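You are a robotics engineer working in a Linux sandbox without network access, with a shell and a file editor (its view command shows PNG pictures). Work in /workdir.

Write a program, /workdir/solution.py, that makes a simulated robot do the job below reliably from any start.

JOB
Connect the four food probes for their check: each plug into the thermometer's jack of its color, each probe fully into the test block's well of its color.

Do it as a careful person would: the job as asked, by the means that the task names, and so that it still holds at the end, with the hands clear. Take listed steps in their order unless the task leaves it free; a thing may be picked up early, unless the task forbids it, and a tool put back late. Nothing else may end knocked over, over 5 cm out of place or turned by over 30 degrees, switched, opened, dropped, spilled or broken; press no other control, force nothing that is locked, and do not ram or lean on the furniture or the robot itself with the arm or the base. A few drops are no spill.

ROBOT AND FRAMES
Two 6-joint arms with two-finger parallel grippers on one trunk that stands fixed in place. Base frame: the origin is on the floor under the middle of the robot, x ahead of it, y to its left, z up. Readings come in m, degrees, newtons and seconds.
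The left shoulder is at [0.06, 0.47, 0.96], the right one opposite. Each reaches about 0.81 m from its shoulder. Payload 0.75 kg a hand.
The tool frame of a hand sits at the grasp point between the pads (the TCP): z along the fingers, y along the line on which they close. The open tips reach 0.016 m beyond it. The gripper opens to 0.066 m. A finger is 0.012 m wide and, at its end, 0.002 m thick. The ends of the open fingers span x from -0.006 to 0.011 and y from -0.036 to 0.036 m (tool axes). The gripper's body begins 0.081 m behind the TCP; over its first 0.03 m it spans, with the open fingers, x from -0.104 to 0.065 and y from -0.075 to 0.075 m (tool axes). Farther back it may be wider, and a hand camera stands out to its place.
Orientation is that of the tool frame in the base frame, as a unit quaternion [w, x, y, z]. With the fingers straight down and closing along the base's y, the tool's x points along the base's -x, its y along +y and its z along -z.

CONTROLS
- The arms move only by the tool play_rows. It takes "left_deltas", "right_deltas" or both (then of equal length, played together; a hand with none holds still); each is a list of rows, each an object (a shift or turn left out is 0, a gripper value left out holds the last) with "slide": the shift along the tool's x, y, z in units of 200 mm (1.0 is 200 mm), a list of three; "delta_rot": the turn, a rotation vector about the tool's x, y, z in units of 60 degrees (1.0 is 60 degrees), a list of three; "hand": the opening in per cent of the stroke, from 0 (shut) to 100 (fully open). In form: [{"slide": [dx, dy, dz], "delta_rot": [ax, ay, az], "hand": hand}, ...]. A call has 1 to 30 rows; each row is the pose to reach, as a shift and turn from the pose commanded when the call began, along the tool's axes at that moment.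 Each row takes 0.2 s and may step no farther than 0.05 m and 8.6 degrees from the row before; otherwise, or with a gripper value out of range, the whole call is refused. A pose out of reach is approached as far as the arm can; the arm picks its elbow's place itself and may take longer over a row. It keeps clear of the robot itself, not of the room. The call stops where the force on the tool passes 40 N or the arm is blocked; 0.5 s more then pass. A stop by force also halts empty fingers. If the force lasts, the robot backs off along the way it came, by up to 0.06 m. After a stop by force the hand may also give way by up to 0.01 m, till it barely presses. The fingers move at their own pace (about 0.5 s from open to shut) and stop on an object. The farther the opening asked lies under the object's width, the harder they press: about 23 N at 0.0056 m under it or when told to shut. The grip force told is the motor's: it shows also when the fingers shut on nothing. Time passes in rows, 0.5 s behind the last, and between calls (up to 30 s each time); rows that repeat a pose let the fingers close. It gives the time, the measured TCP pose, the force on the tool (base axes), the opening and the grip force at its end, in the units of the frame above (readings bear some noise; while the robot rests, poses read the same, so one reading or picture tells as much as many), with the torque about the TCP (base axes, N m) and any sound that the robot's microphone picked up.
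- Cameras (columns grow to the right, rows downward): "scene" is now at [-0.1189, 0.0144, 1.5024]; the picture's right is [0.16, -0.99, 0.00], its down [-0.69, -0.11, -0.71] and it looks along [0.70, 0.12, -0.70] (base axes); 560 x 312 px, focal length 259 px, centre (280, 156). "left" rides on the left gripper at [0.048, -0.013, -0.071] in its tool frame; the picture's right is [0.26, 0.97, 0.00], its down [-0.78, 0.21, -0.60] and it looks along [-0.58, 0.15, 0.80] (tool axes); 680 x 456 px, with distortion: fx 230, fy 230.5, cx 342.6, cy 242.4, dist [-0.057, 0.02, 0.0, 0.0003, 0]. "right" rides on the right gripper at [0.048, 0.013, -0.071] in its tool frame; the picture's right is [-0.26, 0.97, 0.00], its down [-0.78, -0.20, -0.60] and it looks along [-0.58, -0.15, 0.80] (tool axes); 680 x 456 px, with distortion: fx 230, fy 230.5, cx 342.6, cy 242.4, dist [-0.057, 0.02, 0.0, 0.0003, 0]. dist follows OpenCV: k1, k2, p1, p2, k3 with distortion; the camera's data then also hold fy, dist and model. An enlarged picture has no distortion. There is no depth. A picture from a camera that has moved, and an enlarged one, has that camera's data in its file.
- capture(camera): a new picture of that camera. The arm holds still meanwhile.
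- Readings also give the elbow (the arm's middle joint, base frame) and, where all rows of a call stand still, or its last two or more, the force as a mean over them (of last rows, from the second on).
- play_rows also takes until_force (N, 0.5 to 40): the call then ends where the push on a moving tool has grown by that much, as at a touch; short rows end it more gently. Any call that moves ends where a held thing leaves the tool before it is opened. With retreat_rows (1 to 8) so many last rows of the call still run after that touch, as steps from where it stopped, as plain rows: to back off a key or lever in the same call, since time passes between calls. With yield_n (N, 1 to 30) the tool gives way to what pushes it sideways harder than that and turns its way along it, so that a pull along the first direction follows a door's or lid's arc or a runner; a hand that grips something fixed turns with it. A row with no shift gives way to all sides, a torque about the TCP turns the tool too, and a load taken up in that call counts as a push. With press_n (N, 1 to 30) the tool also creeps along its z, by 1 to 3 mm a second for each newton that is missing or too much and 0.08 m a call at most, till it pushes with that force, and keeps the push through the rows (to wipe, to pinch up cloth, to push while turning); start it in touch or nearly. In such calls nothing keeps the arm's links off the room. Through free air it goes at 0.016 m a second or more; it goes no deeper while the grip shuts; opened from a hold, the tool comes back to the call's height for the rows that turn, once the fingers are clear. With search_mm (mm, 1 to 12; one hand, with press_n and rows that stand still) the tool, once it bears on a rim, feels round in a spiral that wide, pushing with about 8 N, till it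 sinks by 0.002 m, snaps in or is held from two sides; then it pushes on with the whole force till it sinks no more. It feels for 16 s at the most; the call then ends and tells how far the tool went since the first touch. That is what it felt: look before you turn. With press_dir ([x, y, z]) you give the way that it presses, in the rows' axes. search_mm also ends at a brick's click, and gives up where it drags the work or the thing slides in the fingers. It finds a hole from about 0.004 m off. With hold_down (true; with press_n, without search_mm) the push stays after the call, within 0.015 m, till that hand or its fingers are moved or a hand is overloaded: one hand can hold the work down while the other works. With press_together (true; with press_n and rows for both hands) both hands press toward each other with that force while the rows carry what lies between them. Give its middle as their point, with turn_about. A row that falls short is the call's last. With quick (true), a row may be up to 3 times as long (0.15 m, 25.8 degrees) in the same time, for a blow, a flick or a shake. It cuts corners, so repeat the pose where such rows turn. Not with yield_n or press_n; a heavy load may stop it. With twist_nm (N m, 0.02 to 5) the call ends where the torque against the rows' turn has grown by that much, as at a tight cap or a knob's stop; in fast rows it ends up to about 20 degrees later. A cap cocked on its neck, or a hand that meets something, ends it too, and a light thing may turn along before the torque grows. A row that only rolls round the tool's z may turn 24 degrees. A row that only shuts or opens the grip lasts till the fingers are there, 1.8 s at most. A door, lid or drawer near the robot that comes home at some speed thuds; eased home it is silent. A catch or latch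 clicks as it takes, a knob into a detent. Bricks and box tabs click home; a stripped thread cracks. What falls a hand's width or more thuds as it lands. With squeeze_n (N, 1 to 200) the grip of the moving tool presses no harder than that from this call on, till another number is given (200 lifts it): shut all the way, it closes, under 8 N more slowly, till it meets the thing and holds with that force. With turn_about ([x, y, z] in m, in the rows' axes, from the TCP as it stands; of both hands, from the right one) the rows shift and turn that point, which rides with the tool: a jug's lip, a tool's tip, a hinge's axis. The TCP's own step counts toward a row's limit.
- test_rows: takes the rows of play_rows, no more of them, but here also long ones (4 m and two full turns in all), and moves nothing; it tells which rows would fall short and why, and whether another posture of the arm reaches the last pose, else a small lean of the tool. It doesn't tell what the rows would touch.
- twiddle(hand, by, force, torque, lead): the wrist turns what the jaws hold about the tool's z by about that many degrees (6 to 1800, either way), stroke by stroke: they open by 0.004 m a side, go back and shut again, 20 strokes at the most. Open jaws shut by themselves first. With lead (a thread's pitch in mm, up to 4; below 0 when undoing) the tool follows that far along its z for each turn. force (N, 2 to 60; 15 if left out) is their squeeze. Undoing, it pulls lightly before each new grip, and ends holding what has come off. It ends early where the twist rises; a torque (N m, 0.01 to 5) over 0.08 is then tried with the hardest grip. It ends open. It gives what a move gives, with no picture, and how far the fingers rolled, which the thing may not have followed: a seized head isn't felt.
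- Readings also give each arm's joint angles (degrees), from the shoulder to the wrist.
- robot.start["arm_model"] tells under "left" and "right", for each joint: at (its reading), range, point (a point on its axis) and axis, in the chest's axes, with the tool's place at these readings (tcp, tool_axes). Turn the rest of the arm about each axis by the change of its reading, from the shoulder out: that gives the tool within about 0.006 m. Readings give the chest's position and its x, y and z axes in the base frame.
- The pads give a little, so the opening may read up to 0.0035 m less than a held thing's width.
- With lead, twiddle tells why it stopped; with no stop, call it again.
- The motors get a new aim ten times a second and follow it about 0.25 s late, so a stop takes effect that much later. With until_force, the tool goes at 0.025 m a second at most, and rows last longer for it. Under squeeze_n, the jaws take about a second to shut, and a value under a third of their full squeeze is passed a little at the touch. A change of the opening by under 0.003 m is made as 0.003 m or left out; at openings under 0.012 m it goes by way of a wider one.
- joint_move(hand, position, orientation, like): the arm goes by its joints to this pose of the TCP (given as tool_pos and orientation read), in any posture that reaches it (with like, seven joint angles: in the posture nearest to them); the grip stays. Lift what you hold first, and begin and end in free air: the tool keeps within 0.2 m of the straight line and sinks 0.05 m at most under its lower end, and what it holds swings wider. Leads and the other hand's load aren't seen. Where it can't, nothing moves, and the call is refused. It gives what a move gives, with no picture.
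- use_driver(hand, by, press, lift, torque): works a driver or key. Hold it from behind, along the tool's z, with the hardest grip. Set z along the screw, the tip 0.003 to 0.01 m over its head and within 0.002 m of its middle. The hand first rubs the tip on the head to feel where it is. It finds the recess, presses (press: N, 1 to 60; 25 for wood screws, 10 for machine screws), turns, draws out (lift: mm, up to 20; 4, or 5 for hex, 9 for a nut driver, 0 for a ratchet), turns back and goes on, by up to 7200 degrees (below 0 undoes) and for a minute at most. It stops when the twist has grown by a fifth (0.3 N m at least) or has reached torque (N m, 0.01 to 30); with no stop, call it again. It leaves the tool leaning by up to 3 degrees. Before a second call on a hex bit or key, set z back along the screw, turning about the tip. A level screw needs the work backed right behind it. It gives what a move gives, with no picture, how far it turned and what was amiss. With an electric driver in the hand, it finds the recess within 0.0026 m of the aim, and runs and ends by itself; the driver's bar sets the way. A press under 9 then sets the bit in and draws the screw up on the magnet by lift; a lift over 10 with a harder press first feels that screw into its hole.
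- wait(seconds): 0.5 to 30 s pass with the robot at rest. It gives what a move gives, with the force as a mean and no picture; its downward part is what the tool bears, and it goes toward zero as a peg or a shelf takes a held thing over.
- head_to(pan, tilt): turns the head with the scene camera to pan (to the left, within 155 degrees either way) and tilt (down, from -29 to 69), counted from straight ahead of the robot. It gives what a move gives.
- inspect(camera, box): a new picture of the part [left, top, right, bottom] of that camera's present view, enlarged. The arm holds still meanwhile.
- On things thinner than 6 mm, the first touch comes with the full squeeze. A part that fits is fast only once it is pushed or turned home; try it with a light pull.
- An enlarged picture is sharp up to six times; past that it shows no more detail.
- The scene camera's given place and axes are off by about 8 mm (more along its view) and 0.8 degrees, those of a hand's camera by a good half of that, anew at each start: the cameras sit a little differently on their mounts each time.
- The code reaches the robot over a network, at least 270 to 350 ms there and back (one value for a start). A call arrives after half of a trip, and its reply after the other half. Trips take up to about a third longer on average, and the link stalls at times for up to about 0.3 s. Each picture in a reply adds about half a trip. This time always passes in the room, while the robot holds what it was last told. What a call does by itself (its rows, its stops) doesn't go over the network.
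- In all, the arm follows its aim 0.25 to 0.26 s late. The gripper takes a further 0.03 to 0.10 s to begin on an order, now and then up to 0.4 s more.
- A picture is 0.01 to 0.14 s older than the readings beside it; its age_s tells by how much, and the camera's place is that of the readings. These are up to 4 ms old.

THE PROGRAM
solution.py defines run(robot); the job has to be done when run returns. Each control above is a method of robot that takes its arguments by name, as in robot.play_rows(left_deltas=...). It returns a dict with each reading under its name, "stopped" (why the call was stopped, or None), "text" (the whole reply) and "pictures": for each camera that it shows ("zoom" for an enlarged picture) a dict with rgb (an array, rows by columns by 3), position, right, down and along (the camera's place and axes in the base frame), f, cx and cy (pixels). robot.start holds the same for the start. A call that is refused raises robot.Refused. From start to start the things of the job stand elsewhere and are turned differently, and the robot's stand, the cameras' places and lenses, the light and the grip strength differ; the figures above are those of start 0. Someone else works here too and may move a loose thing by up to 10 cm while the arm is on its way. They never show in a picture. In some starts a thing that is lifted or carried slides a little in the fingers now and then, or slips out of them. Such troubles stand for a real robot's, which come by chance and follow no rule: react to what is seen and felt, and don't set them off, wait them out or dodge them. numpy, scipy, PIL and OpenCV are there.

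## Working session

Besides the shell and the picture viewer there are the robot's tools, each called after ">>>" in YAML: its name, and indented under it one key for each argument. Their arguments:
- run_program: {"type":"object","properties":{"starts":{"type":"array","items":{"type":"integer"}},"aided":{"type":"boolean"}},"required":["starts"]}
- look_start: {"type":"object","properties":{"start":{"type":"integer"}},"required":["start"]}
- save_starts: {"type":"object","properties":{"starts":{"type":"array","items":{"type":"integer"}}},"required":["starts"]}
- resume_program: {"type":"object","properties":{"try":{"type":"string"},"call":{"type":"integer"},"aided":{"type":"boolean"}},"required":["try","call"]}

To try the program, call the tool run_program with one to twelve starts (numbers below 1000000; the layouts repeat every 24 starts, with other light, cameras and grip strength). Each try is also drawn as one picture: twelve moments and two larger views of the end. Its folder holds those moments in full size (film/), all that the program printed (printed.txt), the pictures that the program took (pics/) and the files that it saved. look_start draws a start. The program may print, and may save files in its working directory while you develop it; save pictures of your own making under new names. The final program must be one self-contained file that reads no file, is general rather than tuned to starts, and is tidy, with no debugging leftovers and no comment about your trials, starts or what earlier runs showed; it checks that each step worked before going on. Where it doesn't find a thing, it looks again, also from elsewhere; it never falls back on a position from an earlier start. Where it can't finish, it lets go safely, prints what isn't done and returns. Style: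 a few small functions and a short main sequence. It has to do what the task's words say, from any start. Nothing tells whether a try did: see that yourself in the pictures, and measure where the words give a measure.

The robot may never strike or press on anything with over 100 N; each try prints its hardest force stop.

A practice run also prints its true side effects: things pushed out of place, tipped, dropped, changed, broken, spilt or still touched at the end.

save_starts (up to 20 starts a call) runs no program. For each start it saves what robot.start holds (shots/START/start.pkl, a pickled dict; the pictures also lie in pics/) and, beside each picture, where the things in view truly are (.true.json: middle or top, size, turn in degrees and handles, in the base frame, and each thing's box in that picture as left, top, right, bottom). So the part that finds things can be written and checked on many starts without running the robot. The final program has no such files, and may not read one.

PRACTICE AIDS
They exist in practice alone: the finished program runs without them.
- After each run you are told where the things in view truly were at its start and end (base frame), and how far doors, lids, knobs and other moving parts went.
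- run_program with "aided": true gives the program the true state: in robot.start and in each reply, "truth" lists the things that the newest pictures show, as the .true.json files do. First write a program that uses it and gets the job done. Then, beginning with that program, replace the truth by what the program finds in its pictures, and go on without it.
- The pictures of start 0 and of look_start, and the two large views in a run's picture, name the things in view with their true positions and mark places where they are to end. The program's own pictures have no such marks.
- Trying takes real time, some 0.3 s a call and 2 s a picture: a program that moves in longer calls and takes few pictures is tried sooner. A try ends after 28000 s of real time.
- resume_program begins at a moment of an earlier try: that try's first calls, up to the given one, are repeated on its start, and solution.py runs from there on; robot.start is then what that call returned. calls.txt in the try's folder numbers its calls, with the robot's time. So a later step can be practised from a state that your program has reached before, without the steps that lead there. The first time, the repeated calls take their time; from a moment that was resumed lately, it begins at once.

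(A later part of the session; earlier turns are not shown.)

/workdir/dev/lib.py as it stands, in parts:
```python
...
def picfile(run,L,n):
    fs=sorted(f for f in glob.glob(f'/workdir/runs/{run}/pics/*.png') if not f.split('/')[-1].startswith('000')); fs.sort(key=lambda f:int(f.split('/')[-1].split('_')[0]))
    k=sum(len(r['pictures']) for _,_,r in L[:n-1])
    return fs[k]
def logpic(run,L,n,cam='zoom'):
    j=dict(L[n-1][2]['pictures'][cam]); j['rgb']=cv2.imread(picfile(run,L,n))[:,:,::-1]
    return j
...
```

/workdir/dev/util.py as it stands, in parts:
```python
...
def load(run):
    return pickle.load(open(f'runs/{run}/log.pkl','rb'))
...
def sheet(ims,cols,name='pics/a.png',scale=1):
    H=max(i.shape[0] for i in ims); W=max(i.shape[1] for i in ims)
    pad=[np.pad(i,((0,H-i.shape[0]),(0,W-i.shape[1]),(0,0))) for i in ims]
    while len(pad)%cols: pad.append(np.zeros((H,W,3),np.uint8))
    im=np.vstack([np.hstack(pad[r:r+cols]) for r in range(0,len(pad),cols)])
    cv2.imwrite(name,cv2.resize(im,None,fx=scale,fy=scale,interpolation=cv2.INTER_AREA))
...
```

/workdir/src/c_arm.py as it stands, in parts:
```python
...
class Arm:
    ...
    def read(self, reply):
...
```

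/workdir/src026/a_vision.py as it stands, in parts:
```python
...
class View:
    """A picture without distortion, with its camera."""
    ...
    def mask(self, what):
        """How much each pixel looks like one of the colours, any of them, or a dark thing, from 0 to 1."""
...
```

View /workdir/pics/b.png

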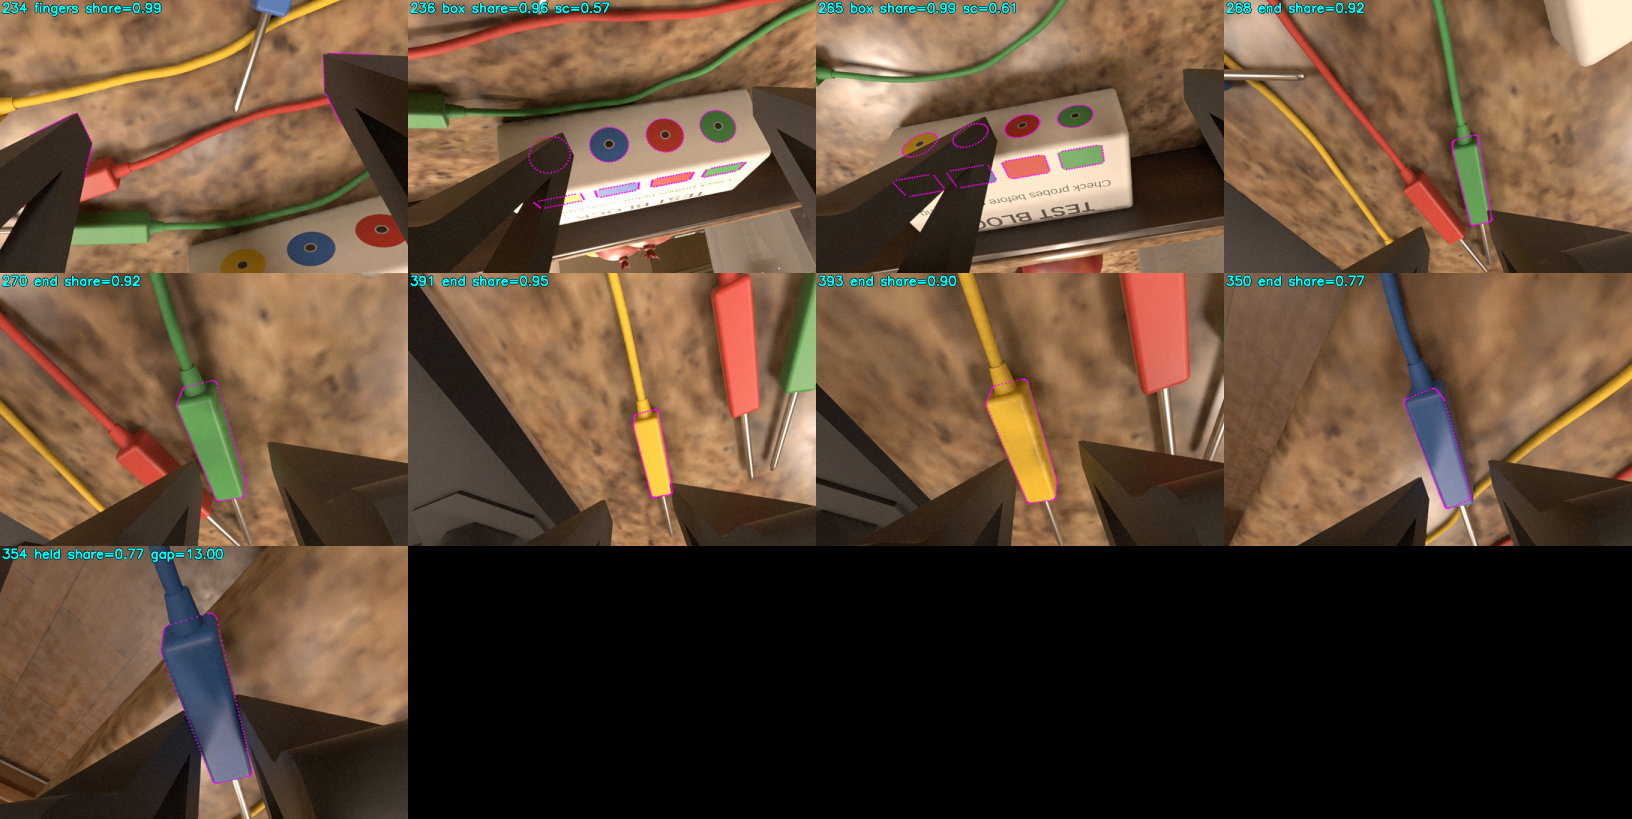

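View /workdir/pics/a.png

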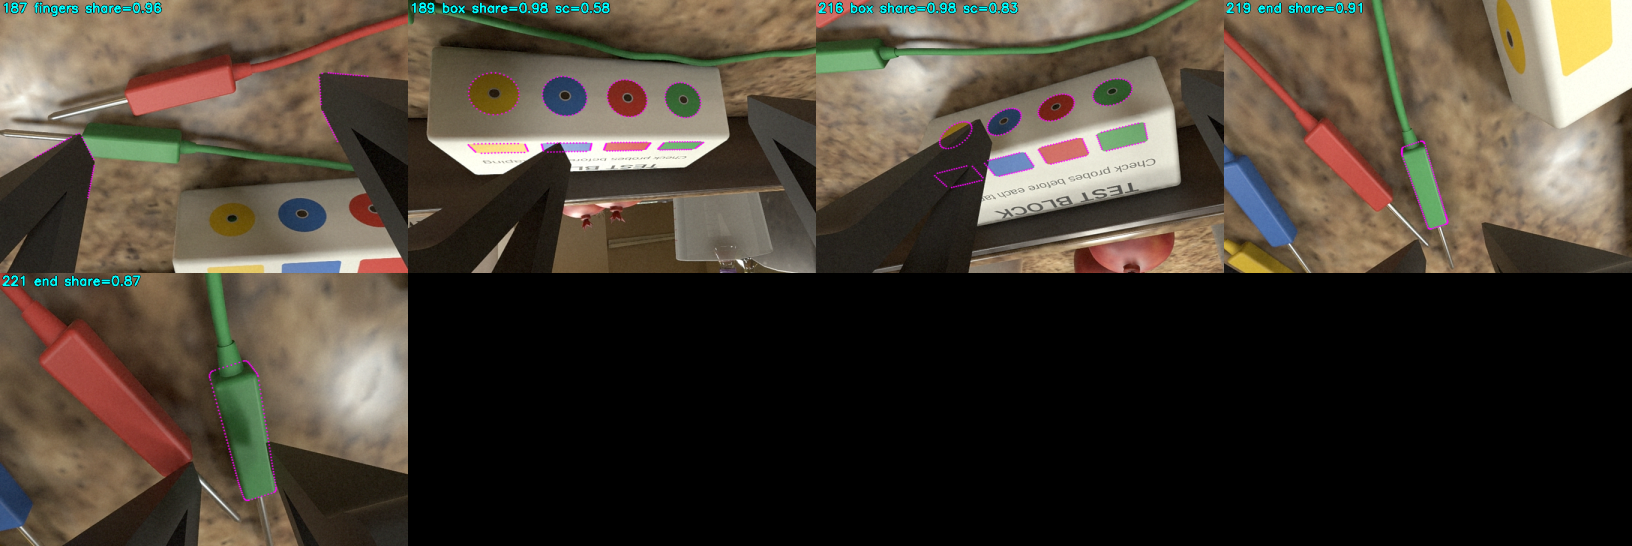

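```bash
cd /workdir; cat > t35.py <<'E'
exec(open('dev/lib.py').read())
import re
def nums(t): return np.array([float(x) for x in re.findall(r'-?\d+\.?\d*',t)])
def reading(L,c,name):
    r=[r for _,_,r in L[:c] if name+'_tool_pos' in r][-1]; w,x,y,z=r[name+'_orientation']
    return Rotation.from_quat([x,y,z,w]).as_matrix(), np.radians(r[name+'_joint angles'][-1]), np.array(r[name+'_tool_pos'])
rows=[]
for run in sorted(glob.glob('runs/02[246]*')+glob.glob('runs/03[2-9]*')):
    run=run[5:]; L,N,S=load(run); sk={}; k=0
    for n in N:
        if n['tag']=='say' and n['text'].startswith('box'):
            name=L[n['call']-1][1]['camera']; v=nums(n['text'].split('skew')[1]); sk[name]=(Rotation.from_rotvec(np.radians(v[3:6])).as_matrix(),*reading(L,n['call'],name)); prev=None
        if n['tag']=='end' and n['share']>0.75:
            name=L[n['call']-1][1]['camera']; K,R0,q0,_=sk[name]; R,q,p=reading(L,n['call'],name)
            A=R@K; rz=lambda a:Rotation.from_rotvec(Z*a).as_matrix()
            hyp=[A,R,R0@K@R0.T@R,R@rz(-(q-q0))@K@rz(q-q0),R@rz(q-q0)@K@rz(-(q-q0))]
            z=n['pose'][:3,2]; pos=[p+H@A.T@(n['pose'][:3,3]-p) for H in hyp]
            if z[2]>0.95 and prev is not None and prev[0]==n['call']-2:
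                rows.append([[np.degrees(np.arccos((H@A.T@z)[2])) for H in hyp],[1e3*np.linalg.norm((a-b)[:2]) for a,b in zip(pos,prev[1])]])
            prev=(n['call'],pos)
R=np.array(rows); print(len(R)); print('tool none world roll- roll+')
for f in (np.median,lambda a,axis:np.percentile(a,90,axis=axis),np.max): print(np.round(f(R,axis=0),1))
E
python3 t35.py
```

```text
221
tool none world roll- roll+
[[3.4 3.1 1.7 2.5 2.9]
 [3.3 2.7 1.3 2.  2.5]]
[[7.6 6.2 4.6 9.  9.6]
 [7.1 5.7 3.2 7.7 8. ]]
[[17.7 20.8 21.9 20.5 20. ]
 [10.6 10.9 10.3 11.9 14.6]]
```

```bash
cd /workdir; sed -i 's/hyp=\[A,R,R0@K@R0.T@R,.*/sg=1 if name=="left" else -1; az=lambda p:np.arctan2(p[1]-0.47*sg,p[0]-0.06); da=az(p)-az(_); hyp=[A,R,R0@K@R0.T@R,R@rz(-sg*(q-q0))@K@rz(sg*(q-q0)),R@rz(sg*(q-q0))@K@rz(-sg*(q-q0)),rz(da)@R0@K@R0.T@rz(-da)@R]/' t35.py; python3 t35.py; python3 -c "
import pickle
L,N,S=pickle.load(open('/workdir/runs/033_start110/log.pkl','rb'))
for n in ('left','right'): print(S['arm_model'][n]['axis'][-1],S['arm_model'][n]['tool_axes'])"
```

```text
221
tool none world roll- roll+
[[3.4 3.1 1.7 4.8 1.4 1.5]
 [3.3 2.7 1.3 4.6 1.2 1.2]]
[[ 7.6  6.2  4.6 10.8  4.6  4.6]
 [ 7.1  5.7  3.2  9.2  2.8  3.2]]
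[[17.7 20.8 21.9 20.  20.5 20.4]
 [10.6 10.9 10.3 14.6  9.6 10.2]]
[0.0074, -0.0134, 0.9999] [[-1.0, 0.004, 0.0067], [0.0041, 0.9999, 0.0134], [-0.0066, 0.0134, -0.9999]]
[-0.0091, -0.0116, -0.9999] [[-1.0, -0.0038, 0.0083], [-0.0039, 0.9999, -0.0115], [-0.0083, -0.0116, -0.9999]]
```

```bash
cd /workdir; python3 - <<'E'
exec(open('dev/lib.py').read())
ims=[]
for run,ks in (('033_start106',(0,1,2,3,4)),('032_start79',(1,2,3,4)),('033_start103',(1,2,3,4))):
    L,N,S=load(run)
    B=[n for n in N if n['tag']=='box' and 'sc' in n][1:]
    B=[n for n in B if n['pose'][1,3]>-0.05]
    for n in B[-4:]:
        im=cv2.imread(picfile(run,L,n['call'])); im=(255*(im/255)**0.7).astype(np.uint8)
        u=n['pts']; v=View(logpic(run,L,n['call'])); m=cv2.blur(v.mask('blue'),(25,25)); m[:40]=0
        y,x=np.unravel_index(m[:220].argmax(),m[:220].shape); x=np.clip(x,80,600); y=np.clip(y,80,376)
        im=cv2.resize(im[y-80:y+80,x-80:x+80],None,fx=2,fy=2,interpolation=cv2.INTER_CUBIC)
        cv2.putText(im,f"{run[4:]} {n['call']}",(3,20),0,0.7,(255,255,0),2); ims.append(im)
sheet(ims,6,scale=1)
E
```

```text
(no output)
```

View /workdir/pics/a.png

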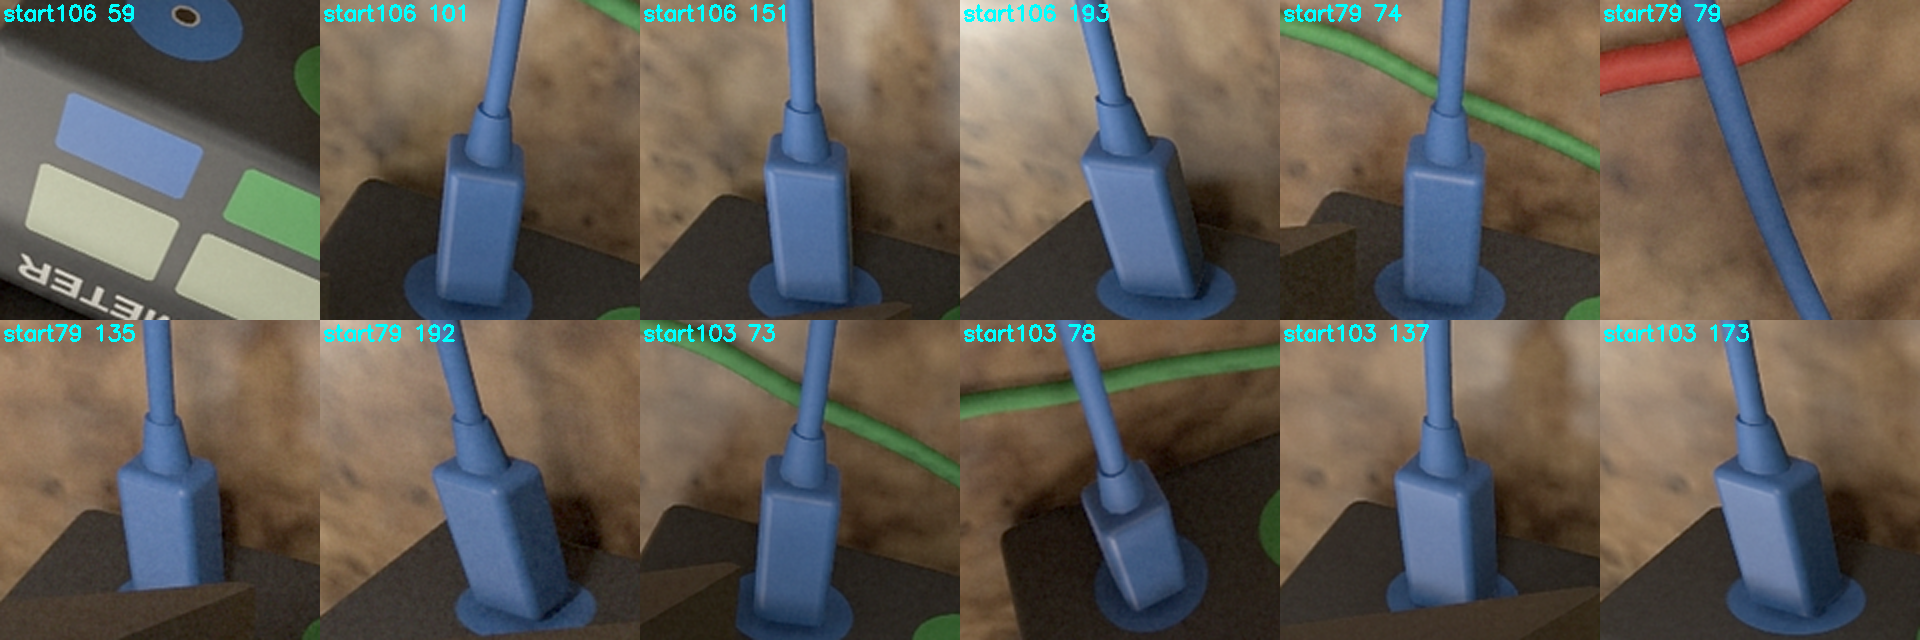

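```bash
cd /workdir && ls && wc -l src/*.py && cat src/a_vision.py src/b_things.py
```

```text
an1.py
an10.py
an11.py
an12.py
an2.py
an3.py
an4.py
an5.py
an6.py
an7.py
an8.py
an9.py
build.sh
dev
lg.py
m.py
mkr.sh
mkx.sh
mont.py
o1.txt
o2.txt
ov.py
pics
runs
shots
show.py
sm.py
solution.py
src
src020
src021
src024
src026
start0
t1.py
t10.py
t11.py
t12.py
t13.py
t14.py
t15.py
t16.py
t17.py
t18.py
t19.py
t2.py
t20.py
t21.py
t22.py
t23.py
t24.py
t25.py
t26.py
t27.py
t28.py
t29.py
t3.py
t30.py
t31.py
t32.py
t33.py
t34.py
t35.py
t4.py
t5.py
t6.py
t7.py
t8.py
t9.py
vw.py
zs.py
  253 src/a_vision.py
  106 src/b_things.py
  217 src/c_arm.py
  102 src/d_survey.py
  373 src/e_job.py
   93 src/f_main.py
   29 src/z_dev.py
 1173 total
"""Connects four food probes: each plug into the thermometer, each probe into the test block.

The head camera finds the boxes and the loose ends of the leads. A hand then takes one end,
measures with its own camera how it holds it, lines it up with its socket and pushes till it snaps.
"""
import contextlib
import copy
import itertools

import cv2
import numpy as np
from scipy.spatial.transform import Rotation

COLOURS = ("green", "red", "blue", "yellow")
X, Y, Z = np.eye(3)


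class Trouble(Exception):
    """A step did not work."""


# Poses, as 4 x 4 matrices


def unit(v):
    return v / np.linalg.norm(v, axis=-1, keepdims=True)


def frame(turn=(0, 0, 0), shift=(0, 0, 0)):
    """A pose from a rotation (matrix or vector) and a place."""
    pose, turn = np.eye(4), np.asarray(turn, float)
    pose[:3, :3] = turn if turn.ndim == 2 else Rotation.from_rotvec(turn).as_matrix()
    pose[:3, 3] = shift
    return pose


def inv(pose):
    return frame(pose[:3, :3].T, -pose[:3, :3].T @ pose[:3, 3])


def apply(pose, points):
    return np.asarray(points) @ pose[:3, :3].T + pose[:3, 3]


def twist(pose):
    """Shift and rotation vector of a pose."""
    return np.r_[pose[:3, 3], Rotation.from_matrix(pose[:3, :3]).as_rotvec()]


def moved(pose, shift):
    return frame(shift=shift) @ pose


def turned(pose, turn, pivot=None):
    pivot = pose[:3, 3] if pivot is None else pivot
    return frame(turn, pivot) @ moved(pose, -pivot)


def heading(pose):
    return np.arctan2(pose[1, 0], pose[0, 0])


def levelled(pose):
    return frame(Z * heading(pose), pose[:3, 3])


def turns(pose, span, step):
    """The pose, turned about the upright by up to so many degrees either way."""
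    return [turned(pose, Z * np.radians(angle)) for angle in np.arange(-span, span + step / 2, step)]


def grid(*axes):
    return np.array(list(itertools.product(*axes)), float)


# Pictures


def ramp(v, low, high):
    return np.clip((v - low) / (high - low), 0, 1)


class View:
    """A picture without distortion, with its camera."""

    def __init__(self, pic):
        axes = np.c_[pic["right"], pic["down"], pic["along"]]
        self.pose = frame(Rotation.from_matrix(axes).as_matrix(), pic["position"])
        self.f, self.centre = pic["f"], np.array([pic["cx"], pic["cy"]]) - 0.5
        rgb = np.asarray(pic["rgb"], np.float32)
        self.rgb = cv2.GaussianBlur(rgb, (0, 0), 0.8)
        self.light = cv2.GaussianBlur((rgb / 255) ** 1.6, (0, 0), 0.8)
        self.size = np.array(rgb.shape[1::-1])
        self.clear = np.ones(rgb.shape[:2], np.float32)
        self.masks = {}

    @property
    def eye(self):
        return self.pose[:3, 3]

    def project(self, points):
        q = apply(inv(self.pose), points)
        return self.centre + self.f * q[..., :2] / np.maximum(q[..., 2:], 1e-3)

    def at_height(self, pixels, height):
        """Where the rays of these pixels meet a level plane."""
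        flat = (np.asarray(pixels) - self.centre) / self.f
        rays = np.concatenate([flat, np.ones_like(flat[..., :1])], -1) @ self.pose[:3, :3].T
        return self.eye + rays * (height - self.eye[2]) / rays[..., 2:]

    def without(self, solids):
        """The same view, blind where these convex solids stand in it."""
        view = copy.copy(self)
        view.clear = self.clear.copy()
        for corners in solids:
            hull = cv2.convexHull(self.project(corners).clip(-3e4, 3e4).round().astype(np.int32))
            cv2.fillConvexPoly(view.clear, hull, 0)
        return view

    def mask(self, what):
        """How much each pixel looks like one of the colours, any of them, or a dark thing, from 0 to 1."""
        if what not in self.masks:
            r, g, b = np.moveaxis(self.rgb, -1, 0)
            top = self.rgb.max(-1) + 12
            self.masks[what] = {
                "red": lambda: ramp((r - g - 1.5 * np.abs(g - b)) / top, 0.15, 0.35),
                "yellow": lambda: ramp((np.minimum(r, g) - b - 2 * np.maximum(g - r, 0)) / top, 0.29, 0.41),
                "green": lambda: ramp((g - np.maximum(r, b)) / top, 0.05, 0.2),
                "blue": lambda: ramp((b - 0.5 * (r + g)) / top, 0.1, 0.28),
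                "any": lambda: np.max([self.mask(colour) for colour in COLOURS], 0),
                "dark": lambda: 1 - ramp(np.log(top), np.log(40), np.log(160)),
            }[what]().astype(np.float32)
        return self.masks[what]

    def uncovered(self, colour):
        """The same view, with a colour filled in where leads of other colours lie over it."""
        view = copy.copy(self)
        others = np.max([self.mask(other) for other in COLOURS if other != colour], 0)
        cover = cv2.dilate(np.uint8(others > 0.4), np.ones((3, 3), np.uint8), iterations=2)
        filled = cv2.inpaint(np.uint8(255 * self.mask(colour)), cover, 3, cv2.INPAINT_TELEA)
        view.masks = {**self.masks, colour: np.maximum(self.mask(colour), filled / np.float32(255))}
        return view

    def sample(self, image, pixels):
        """The image's values at a table of pixels; 0 outside it."""
        pixels = np.asarray(pixels, np.float32)
        return cv2.remap(image, pixels[..., 0], pixels[..., 1], cv2.INTER_LINEAR)

    def shows(self, what, points, hidden=0.3):
        """How much of a colour is seen at each of these points."""
        pixels = self.project(np.reshape(points, (-1, np.shape(points)[-2], 3)))
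        clear = self.sample(self.clear, pixels)
        return clear * self.sample(self.mask(what), pixels) + (1 - clear) * hidden


def seek(view, marks, guesses, span, step):
    """Slides a model from each guess to where its marks match the picture best.

    marks lists (colour, points, weight). Gives the pose and its score, 1 being a full match.
    """
    line = np.arange(-span, span + step / 2, step)
    shifts, best, top = grid(line, line, [0])[:, None], None, -np.inf
    for guess in guesses:
        score = sum(weight * view.shows(what, apply(guess, points) + shifts).mean(1) for what, points, weight in marks)
        if score.max() > top:
            best, top = moved(guess, shifts[score.argmax(), 0]), score.max()
    return best, top


def find_edges(view, pixels, normals, what, reach):
    """For each outline point, how far along its normal the colour ends, and how plainly."""
    steps = np.arange(-reach - 4, reach + 5)
    lines = pixels[:, None] + normals[:, None] * steps[:, None]
    rgb, inside, clear = (view.sample(image, lines) for image in (view.light, view.mask(what), view.clear))
    slope = np.linalg.norm(rgb[:, 5:-3] - rgb[:, 3:-5], axis=-1) / (rgb.max((1, 2))[:, None] + 0.02)
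    drop = np.maximum(inside[:, :-8] + inside[:, 1:-7] - inside[:, 7:-1] - inside[:, 8:], 0) / 2
    drop *= clear[:, :-8] * clear[:, 8:]
    score = slope * drop * np.exp(-0.7 * (steps[4:-4] / reach) ** 2)
    best, row = score.argmax(1).clip(1, 2 * reach - 1), np.arange(len(score))
    a, b, c = (slope[row, best + i] for i in (-1, 0, 1))
    fine = np.clip((c - a) / (2 * np.maximum(2 * b - a - c, 1e-6)), -0.7, 0.7)
    return best - reach + fine, ramp(drop[row, best], 0.05, 0.4) * ramp(b, 0.01, 0.06), clear[:, reach + 4]


def fit_once(view, outline, guess, spread, reaches):
    pose = guess
    for reach in reaches:
        camera, found = inv(pose) @ view.pose, []
        for what, points, outs in outline(camera[:3, 3]):
            if len(points):
                normals = outs @ camera[:3, :2]
                gain = view.f / ((points - camera[:3, 3]) @ camera[:3, 2]) / np.linalg.norm(normals, axis=1)
                edges = find_edges(view, view.project(apply(pose, points)), unit(normals), what, reach)
                found.append((gain[:, None] * np.c_[outs, np.cross(points, outs)], *edges))
        rows, gaps, plain, in_sight = (np.concatenate(column) for column in zip(*found))
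        step, off = np.zeros(6), twist(inv(guess) @ pose)
        for scale in (0.6, 0.4, 0.3, 0.22, 0.22):
            w = plain / (1 + ((gaps - rows @ step) / (scale * reach + 0.2)) ** 2) ** 2 / (1 + 0.3 * reach) ** 2
            step = np.linalg.solve((rows.T * w) @ rows + np.diag(spread ** -2), (rows.T * w) @ gaps - off / spread ** 2)
        pose = pose @ frame(step[3:], step[:3])
    hits = np.sum((plain > 0.3) / (1 + ((gaps - rows @ step) / 1.5) ** 4))
    return pose, hits / max(in_sight.sum(), 60), hits


def fit(view, outline, guesses, shift, turn, reaches=(20, 12, 7, 4, 3, 3)):
    """Moves a model from each guess till its outline lies on the picture's edges.

    outline(eye) lists (colour, points, outward normals) in the model's frame; shift and turn say how
    unsure the guesses are. Gives the best pose and the share of the outline in sight that was found.
    """
    spread = np.r_[np.ones(3) * shift, np.ones(3) * turn]
    return max((fit_once(view, outline, guess, spread, reaches) for guess in guesses), key=lambda one: one[2])[:2]


def along_sight(view, pose, depths):
    return [moved(pose, unit(pose[:3, 3] - view.eye) * depth) for depth in depths]


def rim_outline(corners, eye, step, closed=True):
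    """Points along a chain of corners, with the outward normals as seen from the eye."""
    a, b = (corners, np.roll(corners, -1, 0)) if closed else (corners[:-1], corners[1:])
    counts = np.maximum(np.linalg.norm(b - a, axis=1) // step, 1).astype(int)
    share = np.concatenate([0.07 + 0.86 * (np.arange(n) + 0.5) / n for n in counts])[:, None]
    a, b = np.repeat(a, counts, 0), np.repeat(b, counts, 0)
    points = a + share * (b - a)
    outs = unit(np.cross(b - a, points - eye))
    return points, outs * np.sign(np.sum(outs * (points - corners.mean(0)), 1))[:, None]


def bar_outline(half, radius, eye, step=0.0007):
    """The same for the silhouette of a bar with rounded edges."""
    half, points, outs = np.subtract(half, radius), [], []
    for signs in grid(*[(-1, 0, 1)] * 3):
        if np.all(signs):
            p = signs * half
            across, a = unit(np.cross(p - eye, X)), np.arange(0, 2 * np.pi, 0.15)[:, None]
            out = np.cos(a) * across + np.sin(a) * np.cross(unit(p - eye), across)
        elif np.count_nonzero(signs) == 2:
            along = 1 - np.abs(signs)
            p = signs * half + np.outer(np.arange(-half @ along, half @ along, step), along)
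            out = unit(np.cross(along, p - eye))
            out = out * np.sign(out @ signs)[:, None]
        else:
            continue
        rim = np.all(out * signs >= 0, 1)
        points.append((p + radius * out)[rim])
        outs.append(out[rim])
    return np.vstack(points), np.vstack(outs)


def ring(radius, n):
    a = np.arange(n) * 2 * np.pi / n
    return radius * np.c_[0 * a, np.cos(a), np.sin(a)]


# The things of the job

COUNTER = 0.91


class End:
    """A plug or probe. Its frame lies in the middle of its body, with x along the pin."""

    SIZES = {"plug": (0.028, 0.013, 0.014), "probe": (0.050, 0.014, 0.045)}
    GRIPS = {"plug": (-0.005, -0.001, -0.008), "probe": (-0.005, 0.007, -0.016, 0.001, -0.011)}
    EDGE, PIN_RADIUS = 0.00175, 0.0017

    def __init__(self, kind, colour):
        self.kind, self.colour, self.name = kind, colour, f"{colour} {kind}"
        self.length, self.width, self.pin = self.SIZES[kind]
        front, half = self.length / 2, self.width / 2
        self.opening = self.width + 0.011
        self.tip, self.home = X * (front + self.pin), frame(shift=-X * front)
        self.body = grid((-front - 0.008, front + 0.001), *[(-half - 0.001, half + 0.001)] * 2)
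        self.needle = grid((front, self.tip[0] + 0.001), *[(-0.002, 0.002)] * 2)
        along, sides = np.linspace(-front + 0.001, front - 0.001, 8), np.linspace(-0.011, 0.011, 7)
        self.marks = [(colour, points, weight) for points, weight in (
            (grid(along, *[(0.002 - half, half - 0.002)] * 2), 0.8),
            (grid(-front - np.array([0.005, 0.009, 0.013, 0.017]), [0], [-0.001]), 0.2),
            (grid(along, (-0.016, 0.016), [0]), -0.3),
            (grid(front + np.array([0.008, 0.012, 0.016]), sides, [0]), -0.5),
            (grid(-front - np.array([0.011, 0.016]), (-0.007, 0.007), [0]), -0.2))]
        self.box, self.pose, self.failures = None, None, 0
        self.mistaken = False  # it was not where the head saw it
        self.caught = True  # its lead may run under its box: every look so far showed it at the box's side
        self.short = None  # how far it has yet to go, once its pin is in the socket
        self.force = 0  # the thrust that took it home

    @property
    def socket(self):
        return self.box.pose @ frame(shift=self.box.places[self.colour])

    def outline(self, eye):
        return [(self.colour, *bar_outline(np.array([self.length, self.width, self.width]) / 2, self.EDGE, eye))]

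    def pin_outline(self, eye):
        """The sides of the pin, as far as they show beyond the body."""
        across = unit(np.cross(X, self.tip - eye))
        axis = self.tip - np.outer(np.arange(0.002, self.pin, 0.0005), X)
        outs = np.repeat([across, -across], len(axis), 0)
        points = np.vstack([axis, axis]) + self.PIN_RADIUS * outs
        height = points[:, 2] + (eye[2] - points[:, 2]) * (points[:, 0] - self.length / 2) / (points[:, 0] - eye[0])
        seen = height > self.width / 2 + 0.001
        return points[seen], outs[seen]

    def outline_before(self, socket):
        """The outline, and the pin where it shows against the coloured disc of a socket at this pose."""
        def outline(eye):
            points, outs = self.pin_outline(eye)
            near, far = apply(inv(socket), points), apply(inv(socket), eye)
            radius = np.linalg.norm(near + (far - near) * near[:, :1] / (near[:, :1] - far[0]), axis=1)
            seen = (radius > 0.004) & (radius < 0.011) & (near[:, 0] < 0)
            return self.outline(eye) + [(self.colour, points[seen], -outs[seen])]
        return outline


class Box:
    """The thermometer or the test block. Its frame lies amid the row of sockets, with x into the box."""

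    PITCH, DISC, HEIGHT = 0.036, 0.01204, 0.03
    LABEL = np.array([[0.00535, -0.01373], [0.02185, -0.01373], [0.02185, 0.01373], [0.00535, 0.01373]])
    LABEL = np.c_[LABEL, np.full(4, 0.02613)]
    SPOTS = np.vstack([ring(0.008, 8), grid((0.009, 0.018), (-0.01, -0.004, 0.004, 0.01), [0.02613])])
    PLACES = np.outer(np.array([1.5, 0.5, -0.5, -1.5]) * PITCH, Y)
    GAPS = grid([0], np.arange(-2, 3) * PITCH, (-0.006, 0.006, 0.019))
    FLANKS = grid(np.arange(-0.004, 0.04, 0.001), (-0.1, -0.091, 0.091, 0.1), [-0.028])
    CORNERS = grid((-0.002, 0.08), (-0.087, 0.087), (-0.027, 0.028))

    def __init__(self, order, pose):
        self.places, self.pose, self.free = dict(zip(order, self.PLACES)), pose, list(order)

    @classmethod
    def marks_of(cls, colour):
        return [(colour, cls.SPOTS, 1), (colour, ring(0.016, 8), -0.4)]

    def marks(self):
        return [(colour, points + at, weight / len(COLOURS))
                for colour, at in self.places.items() for _, points, weight in self.marks_of(colour)]

    def outline(self, origin=np.zeros(3)):
        """The rims of the coloured labels, and of the discs round the free sockets."""
        rims = [(colour, self.LABEL + at - origin) for colour, at in self.places.items()]
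        rims += [(colour, ring(self.DISC, 72) + self.places[colour] - origin) for colour in self.free]
        return lambda eye: [(colour, *rim_outline(rim, eye, 0.001)) for colour, rim in rims]


def finger_outline(gap):
    """The silhouette of the open fingertips, in the tool's frame."""
    tip = np.array([[0.0083, 0.0075, 0.001], [0.005, 0.0015, 0.016], [0.005, 0, 0.016],
                    [-0.005, 0, 0.016], [-0.0076, 0, 0.001]]) + Y * gap / 2
    return lambda eye: [("dark", *rim_outline(tip * [1, side, 1], eye, 0.0005, closed=False)) for side in (-1, 1)]


def finger_solids(gap):
    """The corners of the fingers, in the tool's frame."""
    pad = np.array([[-0.0053, -0.0002, 0.0163], [0.0053, -0.0002, 0.0163], [0.0175, 0.0057, -0.04],
                    [0.022, 0.0085, -0.058], [-0.019, 0.0066, -0.06]])
    back = pad + np.outer([0.002, 0.002, 0.025, 0.028, 0.028], Y)
    return [(np.vstack([pad, back]) + Y * gap / 2) * [1, side, 1] for side in (-1, 1)]
```

```bash
cd /workdir && cat src/c_arm.py src/d_survey.py
```

```text
# The arms

DOWN = np.diag([-1.0, 1.0, -1.0])
ARM, HAND = 0.606, 0.2
OPEN, FINGERTIP = 0.066, np.array([-0.005, 0, 0.016])
JOINTS, STIFFNESS = [0, 1, 3, 4, 5, 6], (80, 260, 260, 80, 160, 11)


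def path(start, goal, step):
    """Poses that lead straight from start to goal."""
    shift, turn = goal[:3, 3] - start[:3, 3], twist(goal @ inv(start))[3:]
    n = int(max(1, np.ceil(np.linalg.norm(shift) / step), np.ceil(np.linalg.norm(turn) / np.radians(7.5))))
    return [moved(turned(start, turn * i / n), shift * i / n) for i in range(1, n + 1)]


class Arm:
    """One arm: its readings, the pose it was last told (aim) and its camera."""

    def __init__(self, robot, name):
        self.robot, self.name = robot, name
        self.side = 1 if name == "left" else -1
        self.shoulder = np.array([0.06, 0.47 * self.side, 0.96])
        self.offset, self.skew = np.zeros(3), np.eye(4)
        self.read(robot.start)
        self.aim = self.pose
        self.camera = View(robot.start["pictures"][name])
        self.mount = self.given_mount = inv(self.pose) @ self.camera.pose
        model = robot.start["arm_model"][name]
        self.zero, self.axes = np.radians(model["at"])[JOINTS], unit(np.array(model["axis"])[JOINTS])
        self.pivots = np.array(model["point"])[JOINTS] + robot.start["chest position"]
        self.hold, self.calibrated, self.partner = None, False, None

    def read(self, reply):
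        w, x, y, z = reply[self.name + "_orientation"]
        turn = Rotation.from_quat([x, y, z, w]).as_matrix()
        self.pose = frame(turn, reply[self.name + "_tool_pos"] + self.offset) @ self.skew
        self.force = np.array(reply.get(self.name + "_mean force", reply[self.name + "_ft_force"]))
        self.angles = np.radians(reply[self.name + "_joint angles"])[JOINTS]
        self.gap = reply[self.name + "_finger_gap"]
        self.heard = str(reply.get("heard", ""))

    def correct(self, pose):
        """Takes this to be the tool's true pose, and corrects all further readings alike."""
        shift, turn = pose[:3, 3] - self.pose[:3, 3], frame(self.pose[:3, :3].T @ pose[:3, :3])
        self.offset, self.skew = self.offset + shift, self.skew @ turn
        self.pose, self.aim = pose, moved(self.aim, shift) @ turn

    def posture(self, pose):
        """For a pose of the tool: the way from shoulder to wrist, and the wrist's bend and roll in degrees."""
        pose = pose @ inv(self.skew)
        way = apply(pose, -HAND * Z) - self.offset - self.shoulder
        length = np.linalg.norm(way)
        slope = np.arcsin(way[2] / length) - np.arccos(min(length / ARM, 1))
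        forearm = (np.cos(slope) * unit(way * [1, 1, 0]) + np.sin(slope) * Z) @ pose[:3, :3]
        return way, np.degrees(np.arccos(forearm[2])), np.degrees(np.arctan2(forearm[1], -forearm[0]))

    def spare(self, pose):
        """How much reach is left at a pose; below 0 where the arm can't take it."""
        way, bend, roll = self.posture(pose)
        return min(ARM - np.linalg.norm(way), (126 - bend) * 0.003, (175 - abs(roll)) * 0.003)

    def drawn_in(self, pose, spare):
        """The pose, shifted toward the shoulder if it leaves less reach than this."""
        way = self.posture(pose)[0]
        flat = np.linalg.norm(way[:2])
        return moved(pose, way * [1, 1, 0] * min(0, np.sqrt((ARM - spare) ** 2 - way[2] ** 2) / flat - 1))

    def leaning(self, aim, force):
        """The aim at which the soft joints push with this force where they would else come to rest."""
        motion, give = np.eye(4), np.eye(4)
        for axis, pivot, angle, stiffness in zip(self.axes, self.pivots, self.angles - self.zero, STIFFNESS):
            way, at = motion[:3, :3] @ axis, apply(motion, pivot) + self.offset
            give = give @ turned(np.eye(4), way * (np.cross(way, self.pose[:3, 3] - at) @ force) / stiffness, at)
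            motion = motion @ turned(np.eye(4), axis * angle, pivot)
        return give @ aim

    def play(self, poses, gap=None, thrust=False):
        """Moves through these poses. Only a thrust may be stopped on the way."""
        for first in range(0, len(poses), 30):
            aims = [self.drawn_in(pose, 0.002) for pose in poses[first:first + 30]]
            steps = [twist(self.skew @ inv(self.aim) @ aim @ inv(self.skew)) for aim in aims]
            grip = {} if gap is None else {"hand": float(100 * gap / OPEN)}
            rows = [{"slide": (step[:3] / 0.2).tolist(), "delta_rot": (np.degrees(step[3:]) / 60).tolist(), **grip}
                    for step in steps]
            try:
                reply = self.robot.play_rows(**{self.name + "_deltas": rows}, quick=thrust)
            except self.robot.Refused as refusal:
                raise Trouble(refusal) from refusal
            self.read(reply)
            self.aim = self.pose if reply["stopped"] else aims[-1]
            if f"({self.partner.name} hand)" in str(reply["stopped"]):
                self.partner.read(reply)
                self.partner.aim = self.partner.pose
            if reply["stopped"]: say("STOP", reply["stopped"], self.gap, self.force)  # DEV
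            if self.hold is not None and self.gap < 0.008:
                self.hold = None
                raise Trouble("it slipped out of the fingers")
            if reply["stopped"] and not thrust:
                raise Trouble(reply["stopped"])

    def go(self, *goals, step=0.035, gap=None):
        legs = zip((self.aim, *goals), goals)
        self.play([pose for start, goal in legs for pose in path(start, goal, step)], gap)

    def travel(self, goal, gap=None):
        """A long move, which turns the wrist the way round that its joint allows."""
        via = []
        if abs(self.posture(self.aim)[2] - self.posture(goal)[2]) > 160:
            middle = (self.aim[:3, 3] + goal[:3, 3]) / 2
            out = middle - self.shoulder
            via = [turned(frame(DOWN, middle), Z * np.arctan2(out[1], out[0]))]
        self.go(*via, self.drawn_in(goal, 0.008), gap=gap)

    @property
    def lag(self):
        return self.aim @ inv(self.pose)

    def settle(self, goal, within):
        """Goes to a pose and makes up for the joints' lag, unless the tool comes to bear on something."""
        for _ in range(4):
            self.go(self.lag @ goal, step=0.008)
            say("settle", mm(inv(goal) @ self.pose), self.force)  # DEV
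            if np.all(np.abs((inv(goal) @ self.pose)[:3, 3]) < within) or self.force[2] > 8:
                return

    def close_in(self, aim, way):
        """Comes up to an aim along a fixed way, so that the joints lag as they did the last time."""
        back = moved(aim, -0.028 * way)
        self.play(path(self.aim, back, 0.02) + [back] + path(back, aim, 0.006))

    def set_gap(self, gap):
        self.play([self.aim] * 3, gap)

    def park(self):
        spot = frame(DOWN, [0.25, 0.52 * self.side, 1.15])
        if np.abs(self.aim - spot).max() > 1e-3:
            self.travel(spot)

    def look(self, points, margin):
        """An enlarged picture of the hand's camera that shows these points."""
        camera = self.camera
        camera.pose = self.pose @ self.mount
        pixels = np.clip(camera.project(points), 0, camera.size)
        half = camera.size / 2 * np.clip(np.max((np.ptp(pixels, axis=0) + 2 * margin) / camera.size), 1 / 6, 1)
        middle = np.clip((pixels.max(0) + pixels.min(0)) / 2, half, camera.size - half)
        box = np.r_[middle - half, middle + half].round().tolist()
        view = View(self.robot.inspect(camera=self.name, box=box)["pictures"]["zoom"])
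        self.pose = moved(view.pose, self.offset) @ inv(self.given_mount) @ self.skew
        view.pose = self.pose @ self.mount
        return view

    def fingers(self):
        """The fingers as solids, the one nearer to the camera first."""
        return [apply(self.pose, solid) for solid in finger_solids(self.gap)][::self.side]

    def find_fingertips(self):
        """Learns where the camera truly sits, from the open fingertips. Tells whether it saw them."""
        view = self.look(apply(self.pose, grid([0], (-0.035, 0.035), [0.014])), 45)
        view.pose, outline = self.mount, finger_outline(self.gap)
        marks = [("dark", points - side * 0.0007 * outs, side)
                 for _, points, outs in outline(view.eye) for side in (-1, 1)]
        guesses = [frame(shift=unit(0.016 * Z - view.eye) * depth) for depth in np.arange(-0.012, 0.013, 0.003)]
        pose, _ = seek(view, marks, guesses, 0.02, 0.0008)
        pose, share = fit(view, outline, [pose], 0.005, 0.01, (14, 10, 6, 4, 3, 3))
        note("fingers", view, outline, pose, share=share)  # DEV
        if share > 0.5:
            self.mount, self.calibrated = inv(pose) @ self.mount, True
        return self.calibrated


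class Push:
    """A straight push, which starts from where the arm rests."""

    def __init__(self, arm, way):
        self.arm, self.way = arm, way
        self.aim, self.start, self.idle = arm.aim, arm.pose[:3, 3], arm.force
        self.gone, self.snapped, self.astray = 0, False, False

    def ahead(self, step, force):
        return self.arm.leaning(moved(self.aim, self.way * (self.gone + step)), self.way * force)

    def play(self, poses, thrust=False):
        """Gives how much farther these poses took the tool."""
        self.arm.play(poses, thrust=thrust)
        shift = self.arm.pose[:3, 3] - self.start
        before, self.gone = self.gone, shift @ self.way
        self.astray = np.linalg.norm(shift - self.gone * self.way) > 0.006
        self.snapped |= "snap" in self.arm.heard
        say("push", np.round((self.arm.pose[:3, 3] - self.start) * 1e3, 1), self.arm.force - self.idle, self.arm.heard, round(self.arm.spare(self.arm.aim), 3))  # DEV
        return self.gone - before

    def on(self, distance, force, step):
        """Pushes on in steps till it has gone that far, is held up against that force or hears a snap."""
        load = lean = 0
        while self.gone < distance and max(load, lean - 6) < force and not self.snapped:
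            gain = self.play(path(self.arm.aim, self.ahead(step, lean), 0.008))
            load = max((self.idle - self.arm.force) @ self.way, 0)
            lean = load if gain > step / 3 else lean + 2.5
            if np.linalg.norm((self.arm.aim - self.arm.pose)[:3, 3]) > 0.075:
                return

    def home(self, distance, most=55):
        """Pushes on in short thrusts, each firmer than the last that failed, till it hears the snap. Gives the force."""
        force = 15
        while self.gone < distance and force <= min(most, 55) and not (self.snapped or self.astray):
            rise = [self.ahead(0.004, lean) for lean in np.linspace(8, force, 2 + force // 18)]
            say("thrust", force)  # DEV
            if self.play(path(self.arm.aim, rise[0], 0.04) + rise[1:] + rise[-1:] + rise[::-1], thrust=True) < 0.003:
                force += 5
        return force

    def ease(self):
        """Stays where it has got to, without pushing."""
        self.arm.go(moved(self.aim, self.arm.pose[:3, 3] - self.start), step=0.01)
        say("ease", np.round((self.arm.pose[:3, 3] - self.start) * 1e3, 1), self.arm.force - self.idle)  # DEV


# The survey from the head


def take_overview(robot, pan):
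    """Two enlarged pictures of the counter from the head camera, joined side by side."""
    robot.head_to(pan=pan, tilt=46)
    whole = View(robot.capture(camera="scene")["pictures"]["scene"])
    pixels = whole.project(grid((0.21, 0.69), (-0.58, 0.58), [COUNTER]))
    low, high = pixels.min(0), pixels.max(0)
    size = whole.size * min(np.max((high - low) / whole.size / [2, 1]), 0.5)
    left, top = np.clip((low + high) / 2 - size * [1, 0.5], 0, whole.size - size * [2, 1])
    tiles = [robot.inspect(camera="scene", box=[float(v) for v in (x, top, x + size[0], top + size[1])])
             for x in (left, left + size[0])]
    tiles = [tile["pictures"]["zoom"] for tile in tiles]
    return View({**tiles[0], "rgb": np.hstack([tile["rgb"] for tile in tiles])})


def blobs(view, what, size, count):
    """The pixels where a patch of a colour stands out from what is round it, the plainest first."""
    amount = cv2.blur(view.mask(what) * view.clear, size) - cv2.blur(view.mask(what), (45, 45))
    for _ in range(count):
        _, top, _, pixel = cv2.minMaxLoc(amount)
        if top > 0.2:
            yield pixel
        cv2.ellipse(amount, (pixel, (2.5 * size[0], 2.5 * size[1]), 0), 0, -1)


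def find_boxes(view):
    """The dark thermometer and the light block, by the kind of end that they take, with their order of colours."""
    marks = [("any", np.vstack([Box.SPOTS + at for at in Box.PLACES]), 1), ("any", Box.GAPS, -0.6)]
    guesses = [frame(Z * np.radians(yaw), [0.44, y, COUNTER + Box.HEIGHT])
               for yaw in range(-40, 41, 8) for y in np.arange(-0.375, 0.4, 0.25)]
    boxes = []
    for _ in range(2):
        pose, _ = seek(view, marks, guesses, 0.13, 0.005)
        pose, score = seek(view, marks, turns(pose, 6, 2), 0.005, 0.001)
        seen = {colour: view.shows(colour, apply(pose, Box.SPOTS + Box.PLACES[:, None])).mean(1) for colour in COLOURS}
        order = max(itertools.permutations(COLOURS), key=lambda one: sum(seen[c][i] for i, c in enumerate(one)))
        box = Box(order, pose)
        pose = box.pose = levelled(fit(view, box.outline(), [pose], [0.004, 0.004, 1e-5], [1e-4, 1e-4, 0.1], (4, 3, 3))[0])
        note("box", view, box.outline(), pose, score=score)  # DEV
        if min(seen[colour][i] for i, colour in enumerate(order)) < 0.3:
            return None
        boxes.append((np.median(view.shows("dark", apply(pose, Box.GAPS))), box))
        view = view.without([apply(pose, Box.CORNERS)])
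    boxes.sort(key=lambda pair: pair[0])
    return {"probe": boxes[0][1], "plug": boxes[1][1]}


def check_sockets(view, ends, boxes):
    """Sees whether the ends that were put in their sockets are still there."""
    for end in ends:
        end.box, end.pose = boxes[end.kind], None
        if end.short is not None:
            pose = end.socket @ end.home @ frame(shift=-X * end.short)
            _, score = seek(view, [(end.colour, grid((-0.012, -0.008, -0.004), (-0.003, 0.003), [0]), 1)], [pose], 0.004, 0.002)
            note("seated", view, end.outline, pose, score=score)  # DEV
            if score > 0.5:
                end.pose = pose
                end.box.free.remove(end.colour)
            else:
                end.short = None


def find_end(view, end):
    """Where a loose end fits the picture best, and by how much the fit is better than it has to be."""
    height = COUNTER + end.width / 2
    spots = [view.at_height(pixel, height) for pixel in blobs(view, end.colour, (11, 9), 8)]
    guesses = [frame(Z * np.radians(yaw), spot) for spot in spots for yaw in range(0, 360, 15)]
    if not guesses:
        return None, 0
    pose, _ = seek(view, end.marks, guesses, 0.018, 0.003)
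    pose, score = seek(view, end.marks, turns(pose, 12, 3), 0.004, 0.001)
    note(end.name, view, end.outline, pose, score=score)  # DEV
    return pose, score - 0.68 + 0.03 * end.failures


def find_in_turn(view, ends):
    """Finds ends one after the other, each where no earlier one lies. Gives their poses and total merit."""
    poses, total = {}, 0
    for end in ends:
        pose, merit = find_end(view, end)
        if merit > 0:
            poses[end], total = pose, total + merit
            view = view.without([apply(pose, end.body)])
    return poses, total


def find_ends(view, ends):
    """Looks before the boxes for the ends whose place is not known."""
    boxes = {end.box for end in ends}
    back = max(box.pose[0, 3] for box in boxes) + 0.08
    view = view.without([apply(box.pose, Box.CORNERS) for box in boxes] + [grid((back, 2), (-2, 2), [COUNTER])]
                        + [apply(end.pose, end.body) for end in ends if end.pose is not None])
    for colour in COLOURS:
        orders = itertools.permutations(end for end in ends if end.colour == colour and end.pose is None)
        bare = view.uncovered(colour)
        poses, _ = max((find_in_turn(bare, order) for order in orders), key=lambda one: one[1])
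        for end, pose in poses.items():
            end.pose = pose
```

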